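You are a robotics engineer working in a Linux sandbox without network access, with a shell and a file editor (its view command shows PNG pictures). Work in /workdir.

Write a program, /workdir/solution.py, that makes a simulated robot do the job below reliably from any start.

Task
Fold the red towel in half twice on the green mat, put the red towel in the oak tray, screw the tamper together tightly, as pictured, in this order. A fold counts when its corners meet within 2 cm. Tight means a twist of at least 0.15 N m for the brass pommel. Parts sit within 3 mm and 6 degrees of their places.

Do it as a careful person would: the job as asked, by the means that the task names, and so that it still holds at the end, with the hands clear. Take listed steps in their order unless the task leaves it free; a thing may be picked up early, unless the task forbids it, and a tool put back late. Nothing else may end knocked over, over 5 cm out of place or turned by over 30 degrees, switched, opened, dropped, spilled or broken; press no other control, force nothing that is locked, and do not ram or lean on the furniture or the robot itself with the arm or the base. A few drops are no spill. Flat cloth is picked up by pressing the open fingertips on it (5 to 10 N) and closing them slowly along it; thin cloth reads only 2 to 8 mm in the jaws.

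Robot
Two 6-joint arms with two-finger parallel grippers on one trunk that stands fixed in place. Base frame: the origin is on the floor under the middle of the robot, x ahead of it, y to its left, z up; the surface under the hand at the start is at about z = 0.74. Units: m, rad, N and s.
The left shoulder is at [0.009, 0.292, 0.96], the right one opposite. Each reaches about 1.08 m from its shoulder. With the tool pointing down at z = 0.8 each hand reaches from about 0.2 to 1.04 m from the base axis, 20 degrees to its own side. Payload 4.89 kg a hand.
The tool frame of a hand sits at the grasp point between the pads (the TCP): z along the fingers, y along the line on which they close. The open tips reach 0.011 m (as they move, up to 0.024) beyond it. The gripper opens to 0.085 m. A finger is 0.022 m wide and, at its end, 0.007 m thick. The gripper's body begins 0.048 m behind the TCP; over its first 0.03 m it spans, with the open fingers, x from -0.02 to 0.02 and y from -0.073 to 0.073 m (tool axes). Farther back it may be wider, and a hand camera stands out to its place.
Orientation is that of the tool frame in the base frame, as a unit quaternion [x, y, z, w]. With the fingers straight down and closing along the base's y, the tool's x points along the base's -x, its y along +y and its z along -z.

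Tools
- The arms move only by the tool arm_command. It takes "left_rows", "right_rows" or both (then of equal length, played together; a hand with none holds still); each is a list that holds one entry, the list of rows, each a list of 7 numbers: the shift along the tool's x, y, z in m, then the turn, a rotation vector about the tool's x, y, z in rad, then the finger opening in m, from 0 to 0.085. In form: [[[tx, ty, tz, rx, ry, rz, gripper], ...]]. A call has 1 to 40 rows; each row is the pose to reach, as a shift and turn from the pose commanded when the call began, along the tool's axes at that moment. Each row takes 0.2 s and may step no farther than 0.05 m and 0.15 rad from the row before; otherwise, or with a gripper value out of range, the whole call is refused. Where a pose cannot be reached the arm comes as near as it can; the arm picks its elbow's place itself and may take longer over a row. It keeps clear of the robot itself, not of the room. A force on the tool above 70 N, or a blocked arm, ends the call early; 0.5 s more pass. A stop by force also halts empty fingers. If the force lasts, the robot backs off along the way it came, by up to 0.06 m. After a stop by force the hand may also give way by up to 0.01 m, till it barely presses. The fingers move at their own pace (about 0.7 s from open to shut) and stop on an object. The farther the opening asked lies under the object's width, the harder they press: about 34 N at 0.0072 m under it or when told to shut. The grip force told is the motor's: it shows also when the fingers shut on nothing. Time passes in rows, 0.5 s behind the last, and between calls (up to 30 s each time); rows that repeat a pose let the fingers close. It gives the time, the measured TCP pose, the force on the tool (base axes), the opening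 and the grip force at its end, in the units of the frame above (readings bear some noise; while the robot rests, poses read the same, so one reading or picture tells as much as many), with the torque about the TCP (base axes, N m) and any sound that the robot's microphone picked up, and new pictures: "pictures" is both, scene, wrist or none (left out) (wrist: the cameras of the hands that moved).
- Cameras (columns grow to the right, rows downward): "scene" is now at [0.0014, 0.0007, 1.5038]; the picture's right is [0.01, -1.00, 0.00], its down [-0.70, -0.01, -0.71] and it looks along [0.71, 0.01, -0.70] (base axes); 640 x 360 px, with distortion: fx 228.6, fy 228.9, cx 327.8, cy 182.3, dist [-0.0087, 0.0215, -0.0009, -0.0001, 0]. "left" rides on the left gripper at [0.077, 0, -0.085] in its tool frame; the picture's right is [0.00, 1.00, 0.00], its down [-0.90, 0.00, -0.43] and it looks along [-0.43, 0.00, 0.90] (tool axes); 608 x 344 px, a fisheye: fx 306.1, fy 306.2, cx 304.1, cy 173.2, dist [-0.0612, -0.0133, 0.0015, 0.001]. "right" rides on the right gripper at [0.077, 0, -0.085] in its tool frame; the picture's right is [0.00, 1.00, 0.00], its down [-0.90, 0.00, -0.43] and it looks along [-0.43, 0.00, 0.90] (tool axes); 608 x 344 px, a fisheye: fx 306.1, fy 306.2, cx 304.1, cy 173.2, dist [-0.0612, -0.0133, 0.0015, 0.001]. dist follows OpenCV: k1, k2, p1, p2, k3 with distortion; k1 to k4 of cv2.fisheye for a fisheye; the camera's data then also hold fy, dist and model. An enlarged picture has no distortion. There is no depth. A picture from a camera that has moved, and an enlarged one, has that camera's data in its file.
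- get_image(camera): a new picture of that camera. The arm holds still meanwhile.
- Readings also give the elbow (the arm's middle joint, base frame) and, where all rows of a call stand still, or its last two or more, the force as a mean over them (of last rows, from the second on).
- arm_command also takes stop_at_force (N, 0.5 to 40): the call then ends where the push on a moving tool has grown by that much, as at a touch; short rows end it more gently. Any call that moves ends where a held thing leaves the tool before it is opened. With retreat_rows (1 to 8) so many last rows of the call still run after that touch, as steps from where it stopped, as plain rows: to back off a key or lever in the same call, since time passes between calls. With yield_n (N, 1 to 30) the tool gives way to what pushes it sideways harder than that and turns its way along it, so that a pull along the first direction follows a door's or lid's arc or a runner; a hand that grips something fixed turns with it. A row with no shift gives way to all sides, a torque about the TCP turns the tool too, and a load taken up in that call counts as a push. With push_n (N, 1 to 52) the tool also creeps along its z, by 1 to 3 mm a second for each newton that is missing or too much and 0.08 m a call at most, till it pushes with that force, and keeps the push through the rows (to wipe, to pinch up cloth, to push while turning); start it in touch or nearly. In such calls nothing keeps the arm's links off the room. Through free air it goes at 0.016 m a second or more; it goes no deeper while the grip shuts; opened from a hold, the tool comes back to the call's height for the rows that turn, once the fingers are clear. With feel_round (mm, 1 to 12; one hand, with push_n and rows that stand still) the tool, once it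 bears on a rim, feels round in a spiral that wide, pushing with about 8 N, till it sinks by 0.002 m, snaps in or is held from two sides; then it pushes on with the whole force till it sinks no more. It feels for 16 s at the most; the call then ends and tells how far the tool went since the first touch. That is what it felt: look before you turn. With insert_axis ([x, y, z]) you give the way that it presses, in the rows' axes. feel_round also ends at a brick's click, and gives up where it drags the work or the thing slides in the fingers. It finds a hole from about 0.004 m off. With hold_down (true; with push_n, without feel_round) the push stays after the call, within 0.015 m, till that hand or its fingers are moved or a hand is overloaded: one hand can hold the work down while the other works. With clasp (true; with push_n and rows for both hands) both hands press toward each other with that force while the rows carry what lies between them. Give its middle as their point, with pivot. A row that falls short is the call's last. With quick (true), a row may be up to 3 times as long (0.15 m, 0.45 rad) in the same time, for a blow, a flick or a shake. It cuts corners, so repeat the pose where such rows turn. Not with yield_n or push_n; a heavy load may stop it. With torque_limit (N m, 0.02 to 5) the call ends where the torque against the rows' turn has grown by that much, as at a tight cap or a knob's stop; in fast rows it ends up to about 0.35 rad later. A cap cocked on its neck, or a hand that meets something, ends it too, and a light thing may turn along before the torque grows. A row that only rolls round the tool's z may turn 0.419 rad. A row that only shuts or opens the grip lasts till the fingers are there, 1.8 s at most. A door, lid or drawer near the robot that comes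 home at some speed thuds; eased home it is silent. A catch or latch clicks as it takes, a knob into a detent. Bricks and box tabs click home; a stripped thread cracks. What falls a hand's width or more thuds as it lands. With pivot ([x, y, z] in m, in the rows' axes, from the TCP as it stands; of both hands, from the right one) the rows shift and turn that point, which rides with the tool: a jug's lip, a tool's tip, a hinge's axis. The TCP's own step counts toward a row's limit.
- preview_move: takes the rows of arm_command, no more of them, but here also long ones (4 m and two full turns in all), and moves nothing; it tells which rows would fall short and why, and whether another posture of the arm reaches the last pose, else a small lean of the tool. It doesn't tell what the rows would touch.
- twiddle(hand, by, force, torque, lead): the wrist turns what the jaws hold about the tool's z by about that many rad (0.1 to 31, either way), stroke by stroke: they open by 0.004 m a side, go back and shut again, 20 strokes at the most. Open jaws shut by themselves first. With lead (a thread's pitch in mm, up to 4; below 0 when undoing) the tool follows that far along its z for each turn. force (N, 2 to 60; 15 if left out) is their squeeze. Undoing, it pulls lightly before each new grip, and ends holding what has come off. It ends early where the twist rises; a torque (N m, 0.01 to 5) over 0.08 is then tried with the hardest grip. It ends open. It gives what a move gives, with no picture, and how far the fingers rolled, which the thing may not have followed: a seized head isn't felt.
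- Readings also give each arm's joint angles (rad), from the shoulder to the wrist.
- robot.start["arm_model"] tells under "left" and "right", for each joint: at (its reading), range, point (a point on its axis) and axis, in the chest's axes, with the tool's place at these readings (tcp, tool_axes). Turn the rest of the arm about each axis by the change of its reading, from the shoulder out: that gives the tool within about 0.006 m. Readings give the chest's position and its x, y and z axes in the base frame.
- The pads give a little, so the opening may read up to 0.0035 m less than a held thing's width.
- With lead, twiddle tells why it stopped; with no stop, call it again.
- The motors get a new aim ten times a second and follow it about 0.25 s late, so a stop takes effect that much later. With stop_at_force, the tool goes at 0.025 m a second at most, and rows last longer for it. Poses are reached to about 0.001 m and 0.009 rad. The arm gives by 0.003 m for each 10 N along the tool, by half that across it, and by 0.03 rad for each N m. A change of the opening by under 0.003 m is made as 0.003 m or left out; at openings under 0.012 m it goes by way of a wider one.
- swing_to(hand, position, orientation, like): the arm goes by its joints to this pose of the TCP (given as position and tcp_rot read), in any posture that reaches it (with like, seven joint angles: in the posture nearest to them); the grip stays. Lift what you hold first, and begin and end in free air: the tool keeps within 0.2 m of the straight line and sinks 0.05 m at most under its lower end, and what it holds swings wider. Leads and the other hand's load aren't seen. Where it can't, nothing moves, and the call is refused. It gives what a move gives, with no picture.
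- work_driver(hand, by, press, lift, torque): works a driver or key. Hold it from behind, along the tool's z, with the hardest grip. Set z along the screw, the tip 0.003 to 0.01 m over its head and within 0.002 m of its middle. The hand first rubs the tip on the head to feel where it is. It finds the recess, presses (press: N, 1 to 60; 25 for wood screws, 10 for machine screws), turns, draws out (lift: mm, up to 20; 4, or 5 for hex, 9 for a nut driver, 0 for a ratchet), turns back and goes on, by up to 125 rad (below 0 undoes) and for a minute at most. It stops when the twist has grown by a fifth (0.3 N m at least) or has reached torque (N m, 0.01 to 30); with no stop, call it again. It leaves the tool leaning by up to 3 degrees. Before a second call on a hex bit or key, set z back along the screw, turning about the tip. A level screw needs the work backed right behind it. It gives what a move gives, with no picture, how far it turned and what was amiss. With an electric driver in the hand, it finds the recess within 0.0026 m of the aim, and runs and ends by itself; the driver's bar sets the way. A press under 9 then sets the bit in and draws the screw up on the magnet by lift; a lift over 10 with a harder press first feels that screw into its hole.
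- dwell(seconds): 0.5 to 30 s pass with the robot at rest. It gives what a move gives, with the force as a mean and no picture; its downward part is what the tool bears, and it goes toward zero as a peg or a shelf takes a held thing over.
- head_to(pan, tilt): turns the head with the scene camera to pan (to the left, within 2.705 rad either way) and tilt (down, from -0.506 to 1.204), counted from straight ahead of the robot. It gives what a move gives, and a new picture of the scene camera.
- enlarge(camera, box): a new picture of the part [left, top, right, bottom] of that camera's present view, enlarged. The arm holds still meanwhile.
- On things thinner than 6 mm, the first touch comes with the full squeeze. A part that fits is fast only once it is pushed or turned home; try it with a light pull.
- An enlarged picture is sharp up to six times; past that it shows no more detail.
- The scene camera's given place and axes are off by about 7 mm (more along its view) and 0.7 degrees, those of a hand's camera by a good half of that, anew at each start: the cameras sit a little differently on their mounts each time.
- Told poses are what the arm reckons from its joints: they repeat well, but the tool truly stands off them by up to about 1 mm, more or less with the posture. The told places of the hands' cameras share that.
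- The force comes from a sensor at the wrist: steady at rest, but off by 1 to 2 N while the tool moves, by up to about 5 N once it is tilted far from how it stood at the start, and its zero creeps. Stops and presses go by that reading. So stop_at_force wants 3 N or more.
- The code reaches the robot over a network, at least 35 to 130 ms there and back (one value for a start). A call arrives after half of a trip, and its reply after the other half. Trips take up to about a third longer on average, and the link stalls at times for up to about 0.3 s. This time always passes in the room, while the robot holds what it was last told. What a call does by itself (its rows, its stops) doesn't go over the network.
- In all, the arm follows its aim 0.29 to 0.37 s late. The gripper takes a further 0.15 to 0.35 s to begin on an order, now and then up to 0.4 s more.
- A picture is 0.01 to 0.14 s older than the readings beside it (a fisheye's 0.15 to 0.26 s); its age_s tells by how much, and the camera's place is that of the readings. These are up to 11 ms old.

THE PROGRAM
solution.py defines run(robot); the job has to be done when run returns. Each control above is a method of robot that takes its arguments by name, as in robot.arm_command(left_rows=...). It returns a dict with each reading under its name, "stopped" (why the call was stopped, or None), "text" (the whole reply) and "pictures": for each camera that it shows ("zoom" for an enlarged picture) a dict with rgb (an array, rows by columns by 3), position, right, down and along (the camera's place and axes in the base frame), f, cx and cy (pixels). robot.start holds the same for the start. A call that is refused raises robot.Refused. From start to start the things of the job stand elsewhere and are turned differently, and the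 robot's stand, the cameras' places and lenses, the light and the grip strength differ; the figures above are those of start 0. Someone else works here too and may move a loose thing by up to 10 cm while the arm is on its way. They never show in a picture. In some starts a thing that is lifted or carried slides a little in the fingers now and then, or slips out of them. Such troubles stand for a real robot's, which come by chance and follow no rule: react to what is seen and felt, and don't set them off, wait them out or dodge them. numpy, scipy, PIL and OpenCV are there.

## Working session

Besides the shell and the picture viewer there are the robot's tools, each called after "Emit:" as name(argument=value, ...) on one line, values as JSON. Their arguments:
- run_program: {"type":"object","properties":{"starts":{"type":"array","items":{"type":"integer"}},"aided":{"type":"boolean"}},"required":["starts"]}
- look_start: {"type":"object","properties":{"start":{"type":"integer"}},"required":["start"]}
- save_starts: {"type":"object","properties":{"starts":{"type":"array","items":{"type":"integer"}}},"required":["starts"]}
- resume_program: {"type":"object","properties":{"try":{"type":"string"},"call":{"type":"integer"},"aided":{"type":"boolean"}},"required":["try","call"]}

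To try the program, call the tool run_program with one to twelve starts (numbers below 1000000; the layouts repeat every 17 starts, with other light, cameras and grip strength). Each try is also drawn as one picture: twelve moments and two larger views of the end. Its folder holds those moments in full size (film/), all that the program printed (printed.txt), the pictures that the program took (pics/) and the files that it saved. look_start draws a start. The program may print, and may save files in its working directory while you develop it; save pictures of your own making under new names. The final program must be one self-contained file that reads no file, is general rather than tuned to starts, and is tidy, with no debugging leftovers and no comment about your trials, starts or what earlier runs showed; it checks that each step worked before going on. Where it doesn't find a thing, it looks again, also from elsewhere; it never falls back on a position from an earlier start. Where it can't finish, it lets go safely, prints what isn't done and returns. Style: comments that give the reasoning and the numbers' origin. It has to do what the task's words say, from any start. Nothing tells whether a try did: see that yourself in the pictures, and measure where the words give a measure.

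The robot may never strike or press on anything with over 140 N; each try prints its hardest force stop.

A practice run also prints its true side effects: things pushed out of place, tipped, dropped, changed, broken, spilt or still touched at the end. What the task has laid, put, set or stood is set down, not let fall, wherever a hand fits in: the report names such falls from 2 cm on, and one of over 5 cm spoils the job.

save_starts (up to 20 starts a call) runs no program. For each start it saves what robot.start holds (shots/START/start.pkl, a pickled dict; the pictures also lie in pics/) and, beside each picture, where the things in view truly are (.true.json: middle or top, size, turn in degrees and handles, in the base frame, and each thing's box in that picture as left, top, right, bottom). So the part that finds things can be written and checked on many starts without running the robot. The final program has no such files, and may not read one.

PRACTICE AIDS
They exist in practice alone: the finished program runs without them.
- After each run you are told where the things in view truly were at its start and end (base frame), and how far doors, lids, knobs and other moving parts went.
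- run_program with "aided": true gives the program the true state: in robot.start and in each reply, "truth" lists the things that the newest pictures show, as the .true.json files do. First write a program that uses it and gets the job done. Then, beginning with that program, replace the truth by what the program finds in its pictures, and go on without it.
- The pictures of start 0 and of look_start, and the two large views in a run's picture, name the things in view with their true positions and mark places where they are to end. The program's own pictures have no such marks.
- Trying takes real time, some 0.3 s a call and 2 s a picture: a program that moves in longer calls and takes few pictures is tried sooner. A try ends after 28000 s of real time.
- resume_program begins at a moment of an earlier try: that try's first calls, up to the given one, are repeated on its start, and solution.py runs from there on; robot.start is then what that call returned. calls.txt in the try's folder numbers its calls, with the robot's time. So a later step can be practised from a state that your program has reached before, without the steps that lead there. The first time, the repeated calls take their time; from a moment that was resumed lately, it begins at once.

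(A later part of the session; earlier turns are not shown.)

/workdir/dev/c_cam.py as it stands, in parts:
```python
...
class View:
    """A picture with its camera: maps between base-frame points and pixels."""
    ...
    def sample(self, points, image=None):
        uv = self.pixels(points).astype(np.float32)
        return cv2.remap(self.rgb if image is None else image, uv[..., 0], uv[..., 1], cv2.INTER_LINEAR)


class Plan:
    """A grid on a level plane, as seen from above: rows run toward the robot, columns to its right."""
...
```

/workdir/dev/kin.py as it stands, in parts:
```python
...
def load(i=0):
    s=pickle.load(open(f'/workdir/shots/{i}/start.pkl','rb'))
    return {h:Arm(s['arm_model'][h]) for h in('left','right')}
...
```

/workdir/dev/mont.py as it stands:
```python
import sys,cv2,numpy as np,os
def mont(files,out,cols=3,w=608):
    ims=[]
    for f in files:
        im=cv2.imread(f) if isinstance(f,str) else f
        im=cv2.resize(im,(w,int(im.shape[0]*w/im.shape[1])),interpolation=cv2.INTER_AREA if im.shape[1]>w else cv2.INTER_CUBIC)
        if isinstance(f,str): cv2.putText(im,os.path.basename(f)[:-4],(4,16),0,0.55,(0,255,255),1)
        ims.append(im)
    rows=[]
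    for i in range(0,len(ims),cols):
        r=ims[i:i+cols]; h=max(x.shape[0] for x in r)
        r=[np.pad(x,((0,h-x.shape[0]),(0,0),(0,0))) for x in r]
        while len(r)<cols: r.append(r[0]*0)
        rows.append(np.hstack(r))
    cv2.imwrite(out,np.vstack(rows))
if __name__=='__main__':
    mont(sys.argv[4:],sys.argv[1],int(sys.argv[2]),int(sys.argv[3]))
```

Emit:
resume_program(try="runs/005_start7", call=31, aided=true)

```text
start 7: the program ran to its end; ended at 97 s after 17 calls; force stops 0; side effects: none; picture: runs/006_start7/film.png
truly, at the start (base frame, m): red towel middle [0.746, 0.007, 0.762], its own corners [[0.693, -0.021, 0.743], [0.791, -0.085, 0.749], [0.799, -0.05, 0.743], [0.687, 0.12, 0.744]], 22% lying open; green mat top [0.745, 0.005, 0.742], turned -90.0 degrees; towel tray top [0.707, 0.329, 0.746], turned -93.0 degrees; tamping disc middle [0.657, -0.235, 0.777], turned -125.0 degrees; blue levelling collar middle [0.998, -0.165, 0.745], turned 75.0 degrees; walnut tamper grip middle [0.841, -0.295, 0.758], turned 47.0 degrees; brass pommel middle [0.597, -0.343, 0.749], turned -39.0 degrees; new seal middle [0.675, -0.403, 0.745], turned -90.0 degrees; cracked seal middle [0.76, -0.403, 0.745], turned -90.0 degrees; brass crown disc middle [0.655, -0.481, 0.745], turned -90.0 degrees; knurled nut middle [0.655, -0.553, 0.748], turned -90.0 degrees; oak tray middle [0.707, 0.329, 0.754], turned -93.0 degrees; yellow tray middle [0.72, -0.66, 0.751], turned -90.0 degrees
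truly, at the end (base frame, m): red towel middle [0.66, 0.015, 0.745], its own corners [[0.72, 0.193, 0.751], [0.783, -0.143, 0.752], [0.621, -0.163, 0.753], [0.624, 0.174, 0.751]], 75% lying open; green mat top [0.745, 0.005, 0.742], turned -90.0 degrees; towel tray top [0.707, 0.331, 0.746], turned -93.0 degrees; tamping disc middle [0.653, -0.235, 0.777], turned -124.0 degrees; blue levelling collar middle [0.998, -0.165, 0.745], turned 75.0 degrees; walnut tamper grip middle [0.841, -0.295, 0.758], turned 47.0 degrees; brass pommel middle [0.597, -0.343, 0.749], turned -39.0 degrees; new seal middle [0.675, -0.403, 0.745], turned -90.0 degrees; cracked seal middle [0.76, -0.403, 0.745], turned -90.0 degrees; brass crown disc middle [0.655, -0.481, 0.745], turned -90.0 degrees; knurled nut middle [0.655, -0.553, 0.748], turned -90.0 degrees; leaflet middle [1.059, 0.101, 0.873], turned -89.0 degrees; yellow tray middle [0.72, -0.66, 0.751], turned -90.0 degrees; oak tray middle [0.707, 0.331, 0.754], turned -93.0 degrees
```

```bash
cd /workdir; R=$(ls -d runs/* | tail -1); cat $R/log.txt | cut -c1-220; python3 dev/mont.py m.png 3 600 $R/d*.jpg $(ls $R/pics/*zoom.png | tail -1)
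```

```text
keys ['stopped', 'text', 'clock', 'chest position', 'chest axes', 'head pan, tilt', 'truth', 'pictures', 'arm_model']
[73s/308] diag [[0.748, 0.07, 0.746], [0.631, -0.218, 0.747], [0.815, -0.07, 0.744], [0.641, 0.178, 0.743]] 0.59 0.769 | [0.716, 0.005, 1.012] 0.085 [0.645, -0.295, 0.892] 0.04  
left pinch [0.641, 0.178, 0.743] dir [0.287, -0.958] yaw 0.291 nod 0
right pinch [0.815, -0.07, 0.744] dir [-0.989, 0.148] yaw 1.422 nod 0
[80s/334] shut [[0.748, 0.07, 0.746], [0.639, -0.214, 0.742], [0.805, -0.069, 0.744], [0.641, 0.169, 0.744]] 0.59 0.77 | [0.644, 0.167, 0.768] 0.009 [0.806, -0.068, 0.767] 0.002  
  force [0.39, -2.41, 5.81] [-3.07, -0.19, 5.97]
[81s/340] up [[0.748, 0.07, 0.746], [0.64, -0.213, 0.742], [0.807, -0.069, 0.761], [0.642, 0.168, 0.765]] 0.6 0.774 | [0.642, 0.168, 0.784] 0.002 [0.807, -0.069, 0.785] 0.001  
   dist tip-corner [0.145, 0.382, 0.289, 0.005]
   dist tip-corner [0.152, 0.221, 0.0, 0.289]
[84s/352] lifted [[0.749, 0.197, 0.818], [0.728, -0.14, 0.802], [0.775, -0.134, 1.022], [0.776, 0.148, 1.028]] 0.22 1.037 | [0.776, 0.147, 1.046] 0.002 [0.776, -0.134, 1.046] 0.001  
[86s/363] taut [[0.769, 0.193, 0.813], [0.76, -0.148, 0.798], [0.774, -0.153, 1.022], [0.776, 0.166, 1.028]] 0.15 1.038 | [0.776, 0.166, 1.046] 0.002 [0.775, -0.153, 1.046] 0.0 STOP 
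[88s/371] far [[0.863, 0.19, 0.795], [0.851, -0.15, 0.783], [0.879, -0.151, 1.007], [0.879, 0.164, 1.012]] 0.21 1.022 | [0.878, 0.164, 1.03] 0.002 [0.878, -0.152, 1.031] 0.0  
[91s/388] laid [[0.72, 0.193, 0.751], [0.783, -0.143, 0.752], [0.615, -0.152, 0.753], [0.615, 0.159, 0.756]] 0.75 0.768 | [0.614, 0.159, 0.775] 0.002 [0.615, -0.152, 0.777] 0.0  
[97s/409] flat [[0.72, 0.193, 0.751], [0.783, -0.143, 0.752], [0.621, -0.163, 0.753], [0.624, 0.174, 0.751]] 0.75 0.768 | [0.716, 0.006, 1.013] 0.085 [0.646, -0.295, 0.892] 0.04  
sides [0.098, 0.342, 0.163, 0.337]
```

View /workdir/m.png

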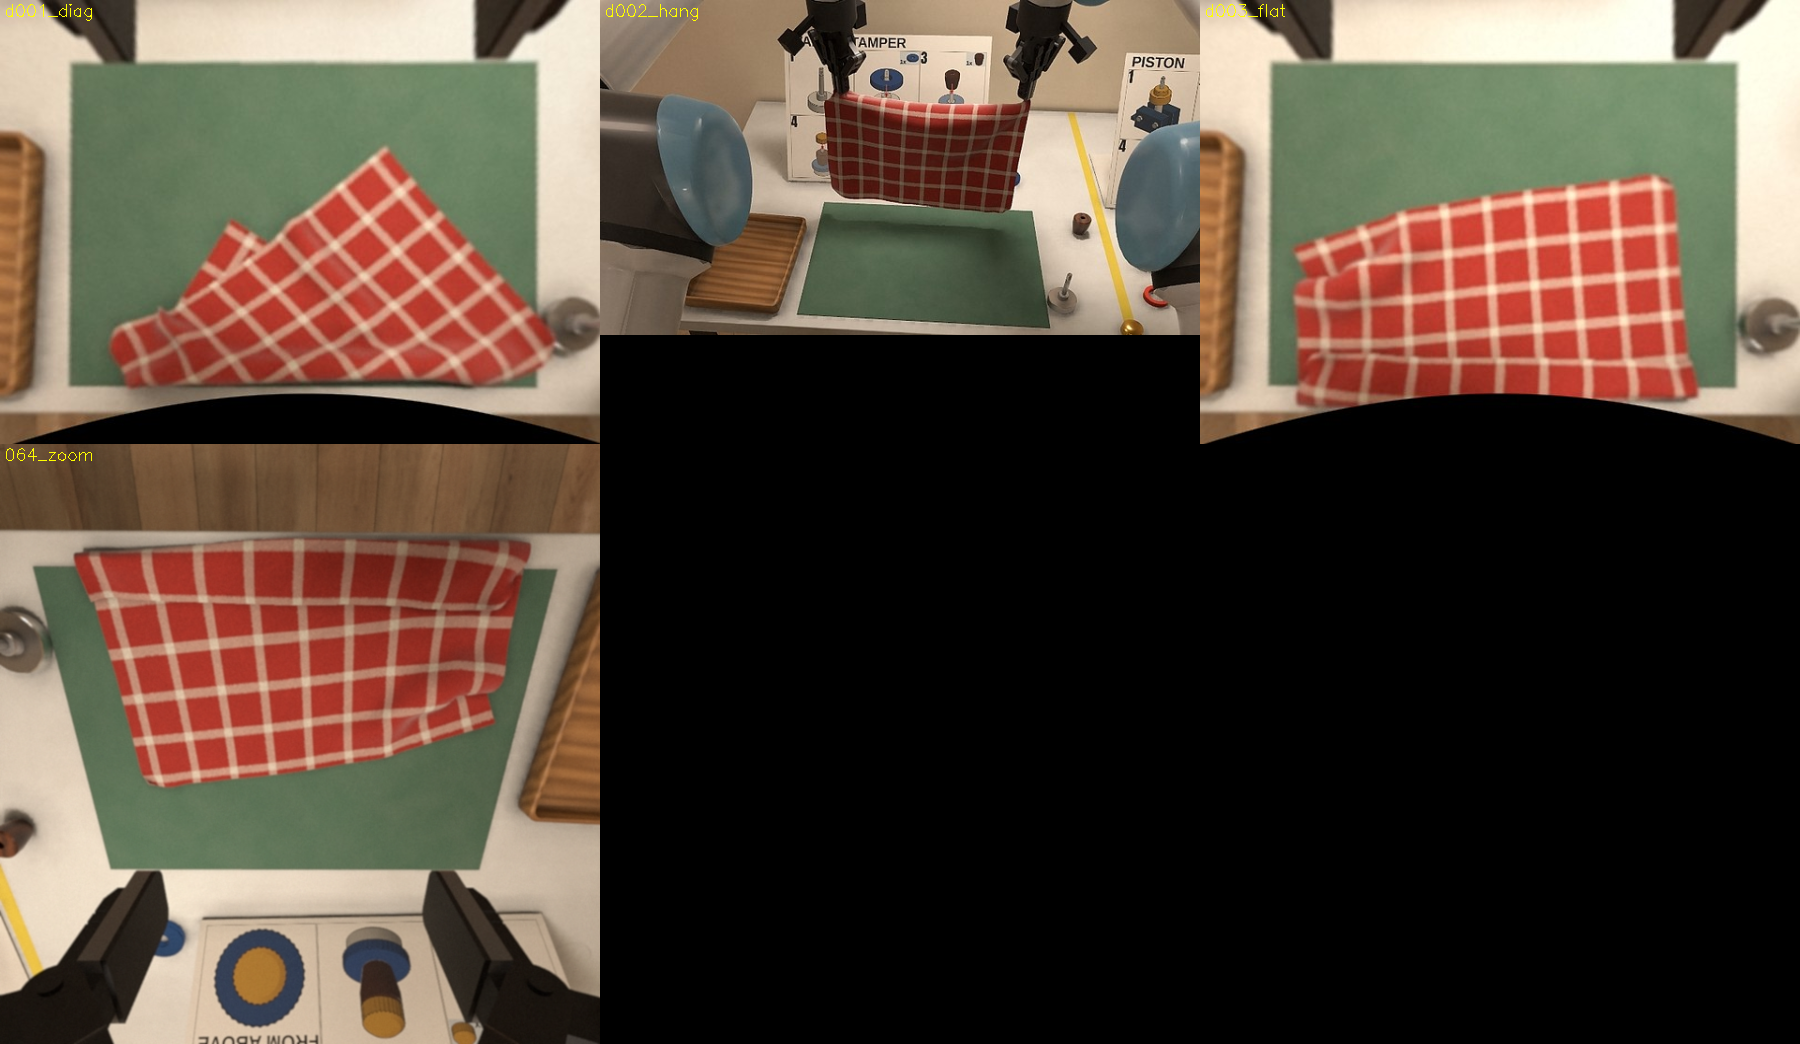

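```bash
cd /workdir; cat > dev/tools.py <<'EOF'
import json,glob,sys,re
exec(''.join(open(f'/workdir/dev/{n}.py').read() for n in ('a_head','b_motion','c_cam')))
sys.path.insert(0,'/workdir/dev')
from mont import mont
def loadpic(f):
    d=json.load(open(f[:-3]+'json')); d['rgb']=cv2.imread(f)[...,::-1].copy(); return d
EOF
python3 - <<'EOF'
exec(open('dev/tools.py').read())
L=sorted(glob.glob('runs/006_start7/pics/*.png'));print([x.split('/')[-1] for x in L])
pl=Plan([0.70,0.0],np.array([0.14,0.22]),0.744,0.0005)
a=View(loadpic(L[-1])).sample(pl.points)
b=View(loadpic([x for x in L if 'left' in x][-2])).sample(pl.points)
cv2.imwrite('m.png',np.hstack([a,b])[...,::-1])
EOF
```

```text
['042_left.png', '047_left.png', '056_zoom.png', '063_left.png', '064_zoom.png']
```

View /workdir/m.png

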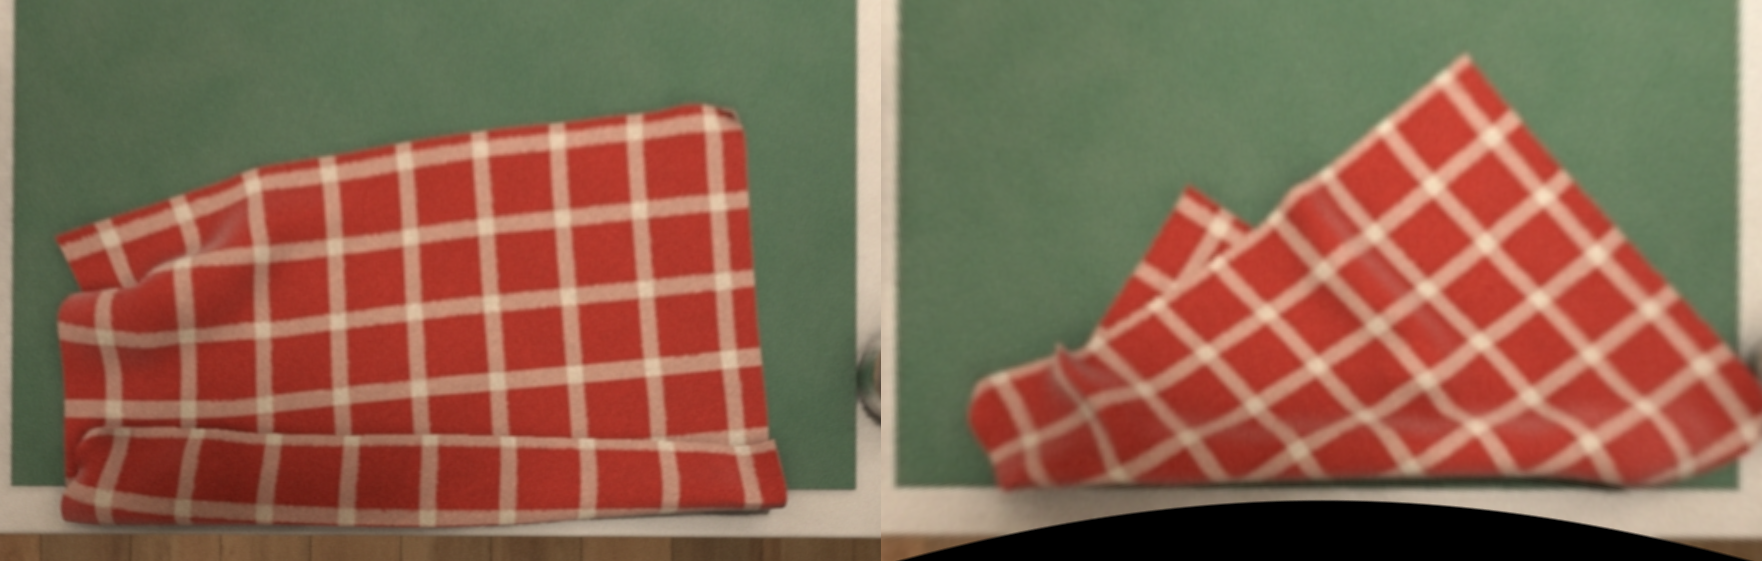

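```bash
cd /workdir; python3 - <<'EOF'
exec(open('dev/tools.py').read())
import pickle
for i in range(17):
    s=pickle.load(open(f'shots/{i}/start.pkl','rb'))
    out=[]
    for c in ('scene','left','right'):
        T={t['name']:t for t in json.load(open(f'shots/{i}/pics/000_scene.true.json'))['things']}
        M=np.array(T['green mat']['top']); v=View(s['pictures'][c])
        pl=Plan(M,np.array([0.14,0.2]),0.742,0.003); o=v.sample(pl.points).reshape(-1,3).astype(float)+1
        g=o[(o[:,1]>o[:,0]*1.05)&(o[:,1]>30)]; r=o[(o[:,0]>o[:,1]*1.8)&(o[:,0]>50)]
        pl=Plan(M+[0,-0.25,0],np.array([0.14,0.03]),0.742,0.003); w=v.sample(pl.points).reshape(-1,3).astype(float)+1; w=w[w[:,1]>60]
        f=lambda a: '%3d %5.2f %5.2f'%(np.median(a[:,1]),np.median(np.log(a[:,0]/a[:,1])),np.median(np.log(a[:,2]/a[:,1]))) if len(a)>10 else '  -     -     -'
        out.append(f(g)+' |'+f(r)+' |'+f(w))
    print(i,' ## '.join(out[::2]))
EOF
```

```text
0 111 -0.15 -0.26 | 55  0.80 -0.23 |197  0.10 -0.09 ## 123 -0.17 -0.25 | 72  0.81 -0.17 |218  0.08 -0.08
1 130 -0.20 -0.22 | 50  0.75 -0.18 |236  0.03 -0.04 ## 137 -0.14 -0.25 | 68  0.81 -0.19 |250  0.02 -0.06
2  92 -0.20 -0.31 | 48  0.76 -0.30 |173  0.06 -0.14 ##  94 -0.21 -0.26 | 49  0.77 -0.19 |183  0.06 -0.09
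3 105 -0.22 -0.23 | 59  0.79 -0.17 |197  0.03 -0.05 ## 129 -0.23 -0.21 | 70  0.81 -0.14 |231  0.00 -0.03
4 124 -0.25 -0.23 | 58  0.76 -0.20 |205  0.01 -0.06 ## 131 -0.21 -0.28 | 79  0.82 -0.20 |229  0.03 -0.09
5 104 -0.24 -0.21 | 52  0.77 -0.16 |206  0.03 -0.05 ## 122 -0.26 -0.14 | 70  0.78 -0.06 |238 -0.01  0.03
6 109 -0.19 -0.26 | 60  0.71 -0.21 |208  0.07 -0.09 ## 111 -0.20 -0.25 | 55  0.83 -0.19 |213  0.05 -0.07
7 114 -0.18 -0.27 | 52  0.81 -0.25 |223  0.07 -0.10 ## 115 -0.22 -0.26 | 63  0.88 -0.20 |226  0.02 -0.07
8 105 -0.21 -0.24 | 55  0.86 -0.20 |198  0.04 -0.07 ## 144 -0.15 -0.27 | 84  0.80 -0.20 |255  0.00 -0.05
9  85 -0.20 -0.25 | 46  0.82 -0.21 |165  0.06 -0.09 ##  88 -0.20 -0.24 | 49  0.93 -0.17 |177  0.07 -0.08
10  76 -0.15 -0.30 | 47  0.80 -0.25 |149  0.11 -0.12 ##  86 -0.15 -0.29 | 56  0.74 -0.21 |173  0.10 -0.11
11  83 -0.19 -0.32 | 46  0.78 -0.29 |156  0.07 -0.14 ##  97 -0.19 -0.29 | 54  0.84 -0.23 |184  0.07 -0.11
12  99 -0.21 -0.26 | 54  0.79 -0.22 |195  0.05 -0.09 ## 109 -0.20 -0.27 | 65  0.79 -0.19 |215  0.05 -0.09
13  93 -0.19 -0.26 | 45  0.80 -0.24 |188  0.07 -0.09 ## 106 -0.17 -0.27 | 62  0.85 -0.22 |210  0.09 -0.11
14 121 -0.17 -0.27 | 51  0.81 -0.24 |218  0.03 -0.08 ## 146 -0.15 -0.28 | 66  0.80 -0.23 |245  0.01 -0.03
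15 143 -0.21 -0.25 | 64  0.76 -0.23 |255  0.00 -0.03 ## 142 -0.19 -0.30 | 71  0.76 -0.25 |234 -0.00 -0.03
16 114 -0.17 -0.31 | 58  0.81 -0.28 |194  0.08 -0.14 ## 120 -0.14 -0.35 | 71  0.78 -0.28 |214  0.11 -0.17
```

```bash
cd /workdir; ls; ls dev runs; cat dev/a_head.py dev/b_motion.py dev/c_cam.py
```

```text
dev
m.png
m2.png
m_right.png
m_scene.png
pics
runs
shots
solution.py
start0
dev:
a_head.py
b_motion.py
base0.py
c_cam.py
dbg.py
exp1.py
exp2.py
exputil.py
kin.py
mont.py
short.py
tools.py
vis0.py

runs:
002_start0
003_start0
004_start11
004_start2
004_start4
004_start7
005_start0
005_start13
005_start16
005_start2
005_start4
005_start7
006_start7
import cv2
import numpy as np
from scipy import ndimage, optimize
from scipy.spatial.transform import Rotation as Rot

HANDS = ("left", "right")
SIDE = {"left": 1.0, "right": -1.0}          # sign of y on each hand's own side
OTHER = {"left": "right", "right": "left"}
UP = np.array([0.0, 0.0, 1.0])


class Trouble(Exception):
    """A step cannot be finished; the text says why."""


def unit(v):
    v = np.asarray(v, float)
    return v / (np.linalg.norm(v) + 1e-12)


def wrap(angle, period=2 * np.pi):
    return (angle + period / 2) % period - period / 2


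def heading(v):
    return float(np.arctan2(v[1], v[0]))


def bearing(angle):
    return np.array([np.cos(angle), np.sin(angle)])


def at(xy, z):
    return np.array([xy[0], xy[1], z], float)


def down(yaw=0.0, nod=0.0):
    """Fingers down. At yaw 0 they close along the base's y and the camera is on the robot's
    side. nod swings the fingers away from the camera about their closing line, so both
    fingertips stay equally high."""
    return Rot.from_rotvec([0, 0, yaw]) * Rot.from_quat([0, 1, 0, 0]) * Rot.from_rotvec([0, -nod, 0])


# ---------------------------------------------------------------------------- motion

class ArmModel:
    """Kinematics from robot.start["arm_model"], to pick poses that the arm can reach."""

    def __init__(self, model, chest):
        self.used = [i for i, a in enumerate(model["axis"]) if np.linalg.norm(a) > 0.5]
        self.home = np.array(model["at"])[self.used]
        self.limits = np.array(model["range"])[self.used]
        self.points = np.array(model["point"])[self.used] + chest
        self.axes = np.array([unit(model["axis"][i]) for i in self.used])
        self.tcp = np.array(model["tcp"]) + chest
        self.tool = Rot.from_matrix(np.array(model["tool_axes"]).T).as_matrix()

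    def forward(self, q):
        turn, shift, points, axes = np.eye(3), np.zeros(3), [], []
        for own, point, axis in zip(Rot.from_rotvec(self.axes * (q - self.home)[:, None]).as_matrix(),
                                    self.points, self.axes):
            points.append(turn @ point + shift)
            axes.append(turn @ axis)
            shift = shift + turn @ (point - own @ point)
            turn = turn @ own
        return turn @ self.tcp + shift, turn @ self.tool, np.array(points), np.array(axes)

    def reaches(self, position, rot, bend=0.3):
        """True if the pose is reached in the start's posture with the elbow bent by `bend`."""
        q, goal = self.home.copy(), rot.as_matrix()
        for _ in range(30):
            tcp, tool, points, axes = self.forward(q)
            error = np.r_[position - tcp, 0.3 * Rot.from_matrix(goal @ tool.T).as_rotvec()]
            if np.linalg.norm(error) < 5e-4:
                return q[2] > bend and abs(q[4]) > 0.35 and abs(q[5]) < self.limits[5, 1] - 0.1
            jac = np.vstack([np.cross(axes, tcp - points).T, 0.3 * axes.T])
            step = np.linalg.solve(jac.T @ jac + 1e-4 * np.eye(6), jac.T @ error)
            q = np.clip(q + step * min(1.0, 0.5 / np.abs(step).max()), *self.limits.T)
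        return False


class Arms:
    """Moves both hands to poses in the base frame and keeps track of what was commanded."""

    def __init__(self, robot):
        self.robot, self.reply = robot, robot.start
        chest = np.array(self.reply["chest position"])
        self.model = {h: ArmModel(self.reply["arm_model"][h], chest) for h in HANDS}
        self.pos = {h: self.measured(h)[0] for h in HANDS}
        self.rot = {h: self.measured(h)[1] for h in HANDS}
        self.gap = {h: min(0.085, self.width(h)) for h in HANDS}

    def measured(self, hand):
        return np.array(self.reply[hand + "_position"]), Rot.from_quat(self.reply[hand + "_tcp_rot"])

    def width(self, hand):
        return self.reply[hand + "_width"]

    def force(self, hand):
        return np.array(self.reply.get(hand + "_mean force", self.reply[hand + "_wrist_force"]))

    def take_reply(self, reply):
        """After a stop or a press the commanded pose is no longer the last row: where the
        reading differs by more than the arm's accuracy (1 mm, 0.009 rad), go by the reading."""
        self.reply = reply
        for hand in HANDS:
            pos, rot = self.measured(hand)
            if np.linalg.norm(pos - self.pos[hand]) > 0.0015:
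                self.pos[hand] = pos
            if (rot.inv() * self.rot[hand]).magnitude() > 0.012:
                self.rot[hand] = rot
        return reply

    def play(self, paths, **options):
        """paths: for each hand equally many (position, rotation, opening), one a row."""
        count = len(next(iter(paths.values())))
        for first in range(0, count, 40):
            rows = {}
            for hand, path in paths.items():
                back, part = self.rot[hand].inv(), path[first:first + 40]
                rows[hand + "_rows"] = [[np.r_[back.apply(p - self.pos[hand]), (back * r).as_rotvec(), g].tolist()
                                         for p, r, g in part]]
            reply = self.robot.arm_command(**rows, **options)
            for hand, path in paths.items():
                self.pos[hand], self.rot[hand], self.gap[hand] = path[first:first + 40][-1]
            if self.take_reply(reply)["stopped"]:
                break
        return self.reply

    def follow(self, *waypoints, step=0.045, settle=0, **options):
        """Straight lines through waypoints, each {hand: (position, rotation, opening)}; None
        keeps a value. The hands arrive together. Rows may step 0.05 m and 0.15 rad at most."""
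        hands = {h for w in waypoints for h in w}
        now = {h: (self.pos[h], self.rot[h], self.gap[h]) for h in hands}
        paths = {h: [] for h in hands}
        for waypoint in waypoints:
            goal = {h: tuple(old if new is None else new for new, old in
                             zip(waypoint.get(h, (None,) * 3), now[h])) for h in hands}
            shift = {h: np.asarray(goal[h][0], float) - now[h][0] for h in hands}
            turn = {h: (now[h][1].inv() * goal[h][1]).as_rotvec() for h in hands}
            count = max(1, *(int(np.ceil(max(np.linalg.norm(shift[h]) / step, np.linalg.norm(turn[h]) / 0.145)))
                             for h in hands))
            for h in hands:
                paths[h] += [(now[h][0] + shift[h] * k, now[h][1] * Rot.from_rotvec(turn[h] * k), goal[h][2])
                             for k in np.arange(1, count + 1) / count]
                now[h] = paths[h][-1]
        return self.play({h: p + p[-1:] * settle for h, p in paths.items()}, **options)

    def go(self, hand, position=None, rot=None, gap=None, **options):
        return self.follow({hand: (position, rot, gap)}, **options)

    def leaning(self, hand, position, yaw=0.0, least=0.0):
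        """The most upright rotation that reaches there: leaning the fingers away from the
        shoulder brings the wrist nearer to it."""
        away = unit(np.asarray(position)[:2] - self.model[hand].points[0][:2])
        for lean in np.arange(least, 1.5, 0.08):
            rot = Rot.from_rotvec(lean * np.array([away[1], -away[0], 0])) * down(yaw)
            if self.model[hand].reaches(position, rot):
                break
        return rot

    def pose(self, hand, position, yaw=0.0, gap=None):
        position = np.asarray(position, float)
        return position, self.leaning(hand, position, yaw), gap


# ---------------------------------------------------------------------------- cameras

class View:
    """A picture with its camera: maps between base-frame points and pixels."""

    def __init__(self, picture):
        self.rgb = picture["rgb"]
        self.origin = np.array(picture["position"], float)
        self.axes = np.array([picture["right"], picture["down"], picture["along"]], float)
        self.focal = np.array([picture["f"], picture.get("fy", picture["f"])])
        self.centre = np.array([picture["cx"], picture["cy"]])
        self.dist = np.array(picture.get("dist", np.zeros(5)), float)
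        self.fisheye = picture.get("model") == "fisheye"

    def pixels(self, points):
        x, y, z = np.moveaxis((np.asarray(points, float) - self.origin) @ self.axes.T, -1, 0)
        k = self.dist
        if self.fisheye:
            r = np.hypot(x, y) + 1e-12
            t = np.arctan2(r, z)
            s = t * (1 + k[0] * t ** 2 + k[1] * t ** 4 + k[2] * t ** 6 + k[3] * t ** 8) / r
            u, v = x * s, y * s
        else:
            x, y = x / np.maximum(z, 1e-3), y / np.maximum(z, 1e-3)
            r2 = x * x + y * y
            s = 1 + k[0] * r2 + k[1] * r2 ** 2 + k[4] * r2 ** 3
            u = x * s + 2 * k[2] * x * y + k[3] * (r2 + 2 * x * x)
            v = y * s + k[2] * (r2 + 2 * y * y) + 2 * k[3] * x * y
        return np.stack([u, v], -1) * self.focal + self.centre

    def rays(self, pixels):
        flat = ((np.asarray(pixels, float).reshape(-1, 1, 2) - self.centre) / self.focal)
        undo = cv2.fisheye.undistortPoints if self.fisheye else cv2.undistortPoints
        flat = undo(flat, np.eye(3), self.dist).reshape(-1, 2)
        rays = np.c_[flat, np.ones(len(flat))] @ self.axes
        return (rays / np.linalg.norm(rays, axis=1)[:, None]).reshape(np.shape(pixels)[:-1] + (3,))

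    def on_level(self, pixels, z):
        rays = self.rays(pixels)
        return self.origin + rays * ((z - self.origin[2]) / rays[..., 2:])

    def sample(self, points, image=None):
        uv = self.pixels(points).astype(np.float32)
        return cv2.remap(self.rgb if image is None else image, uv[..., 0], uv[..., 1], cv2.INTER_LINEAR)


class Plan:
    """A grid on a level plane, as seen from above: rows run toward the robot, columns to its right."""

    def __init__(self, centre, half, z, res=0.001):
        self.corner, self.res, self.z = np.asarray(centre[:2]) + half, res, z
        rows, cols = np.meshgrid(*(np.arange(int(2 * h / res) + 1) for h in half), indexing="ij")
        self.xy = self.corner - np.stack([rows, cols], -1) * res
        self.points = np.concatenate([self.xy, np.full(rows.shape + (1,), z)], -1)

    def to_xy(self, col_row):
        return self.corner - np.asarray(col_row, float)[..., ::-1] * self.res

    def to_cell(self, xy):
        return ((self.corner - np.asarray(xy)[..., :2]) / self.res)[..., ::-1]
```

```bash
cd /workdir; cat dev/dbg.py dev/exputil.py dev/exp2.py dev/tools.py
```

```text
import time as _time, pickle as _pickle
_T0=_time.time()
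def LOG(*a):
    with open('log.txt','a') as f:
        f.write(' '.join(str(np.round(x,3).tolist()) if isinstance(x,(np.ndarray,float,np.floating)) else str(x) for x in a)+'\n')
_N=[0]
def SAVE(name,im):
    _N[0]+=1
    cv2.imwrite(f'd{_N[0]:03d}_{name}.jpg',im[...,::-1] if im.ndim==3 else im,[cv2.IMWRITE_JPEG_QUALITY,90])
_TRUTH={}
def TRUE(reply,name):
    for t in reply.get('truth',[]): _TRUTH[t['name']]=t
    return _TRUTH.get(name)
def TW(a,tag):
    t=TRUE(a.reply,'red towel')
    LOG(f"[{a.reply['clock']:.0f}s/{_time.time()-_T0:.0f}]",tag,*( (t['own_corners'],t['lies_open'],t['top_z']) if t else ()),'|',*[x for h in HANDS for x in (np.array(a.reply[h+'_position']),a.width(h))], 'STOP' if a.reply['stopped'] else '', 'SHORT' if 'out of reach' in a.reply['text'] else '')
    return t and np.array(t['own_corners'])
class X:
    def __init__(s,robot,M=None):
        s.robot=robot
        LOG('keys',[k for k in robot.start if not k.startswith(('left','right'))])
        s.a=Arms(robot); s.M=np.array(M if M is not None else TRUE(robot.start,'green mat')['top']); s.mx,s.my,s.Z=s.M
        s.plan=Plan(s.M,np.array([0.2,0.27]),s.Z+0.002)
    def look(s,h,tag):
        a=s.a
        w={h:a.pose(h,[s.mx-0.03,s.my,s.Z+0.27],0,0.085)}
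        w[OTHER[h]]=a.pose(OTHER[h],[s.mx-0.1,s.my-SIDE[h]*0.3,s.Z+0.15],0,0.04)
        a.follow(w,settle=1)
        r=s.robot.get_image(camera=h); TRUE(r,'x')
        v=View(r['pictures'][h]); o=v.sample(s.plan.points); SAVE(tag,o)
        return TW(a,tag)
    def scene(s,tag):
        r=s.robot.enlarge(camera='scene',box=[260,80,400,215]); SAVE(tag,r['pictures']['zoom']['rgb'])
    def aim(s,h,c,d,inset):
        a=s.a; g=c[:2]+d*inset; best=None
        for dy in np.arange(-1.5,1.6,0.15):
            yaw=wrap(heading(d)-np.pi/2+dy,np.pi)
            for nod in (0,.1,.2,.3,.4,.5,.6):
                cost=abs(dy)+2*nod
                if best and cost>=best[0]: break
                R=down(yaw,nod)
                if a.model[h].reaches(at(g,s.Z)-R.apply([0,0,0.024]),R) and a.model[h].reaches(at(g,s.Z+0.05)-R.apply([0,0,0.024]),R,0.15): best=(cost,R,yaw,nod); break
        _,R,yaw,nod=best
        LOG(h,'pinch',c,'dir',d,'yaw',yaw,'nod',nod)
        return at(g,s.Z+0.011*np.sin(nod))-R.apply([0,0,0.024]),R,yaw
    def pinch(s,T,inset=0.008,gap=0.035,push=6,pics='none'):
        a=s.a; P={h:s.aim(h,c,unit(d),inset) for h,(c,d) in T.items()}
        a.follow({h:(p+0.05*UP,R,gap) for h,(p,R,_) in P.items()},{h:(p+0.003*UP,R,gap) for h,(p,R,_) in P.items()},settle=1,pictures=pics)
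        a.play({h:[(a.pos[h],a.rot[h],gap)]*4+[(a.pos[h],a.rot[h],w) for w in (gap*.6,0,0)] for h in P},push_n=push); TW(a,'shut')
        LOG('  force',*[a.force(h) for h in P])
        a.follow({h:(a.pos[h]+0.02*UP,None,0) for h in P},settle=1,pictures=pics); C=TW(a,'up')
        for h in P: LOG('   dist tip-corner',np.linalg.norm(C-s.tip(h),axis=1))
        return {h:P[h][2] for h in P}
    def tip(s,h): return s.a.pos[h]+s.a.rot[h].apply([0,0,0.024])
    def tp(s,h,p,yaw,gap=None):
        R=s.a.leaning(h,np.array(p)+0.024*UP,yaw)
        return np.array(p)-R.apply([0,0,0.024]),R,gap
    def both(s,x,half,z,yaw): return {h:s.tp(h,[x,s.my+SIDE[h]*half,s.Z+z],yaw[h]) for h in HANDS}
    def release(s,hands,gap=0.025):
        a=s.a
        a.follow({h:(None,None,gap) for h in hands},settle=1); a.follow({h:(a.pos[h]+0.06*UP,None,None) for h in hands})
def run(robot):
    s=X(robot,[0.745,0.005,0.742]); a=s.a; mx,my,Z=s.M
    s.release(['right'])
    C=s.look('left','diag')
    s.pinch({'left':(C[3],[0.3,-1]),'right':(C[2],[-1,0.15])})
    yaw={'left':-0.78,'right':0.78}
    a.follow(s.both(mx+0.03,0.14,0.28,yaw),step=0.035,settle=1); TW(a,'lifted')
    a.follow({h:(a.pos[h]+[0,SIDE[h]*0.05,0],None,None) for h in HANDS},step=0.005,stop_at_force=3); TW(a,'taut')
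    half=(s.tip('left')[1]-s.tip('right')[1])/2-0.003
    a.follow(s.both(mx+0.135,half,0.265,yaw),settle=2); TW(a,'far'); s.scene('hang')
    L=0.25
    a.follow(*[s.both(mx+0.135-0.265*np.sin(t),half,0.008+(L-0.012)*np.cos(t)**1.15,yaw) for t in np.linspace(0.1,np.pi/2-1e-3,12)],step=0.04); TW(a,'laid')
    s.release(HANDS)
    C=s.look('left','flat')
    LOG('sides',np.linalg.norm(C-np.roll(C,1,0),axis=1))
    r=robot.enlarge(camera='left',box=[130,0,480,290])
import json,glob,sys,re
exec(''.join(open(f'/workdir/dev/{n}.py').read() for n in ('a_head','b_motion','c_cam')))
sys.path.insert(0,'/workdir/dev')
from mont import mont
def loadpic(f):
    d=json.load(open(f[:-3]+'json')); d['rgb']=cv2.imread(f)[...,::-1].copy(); return d
```

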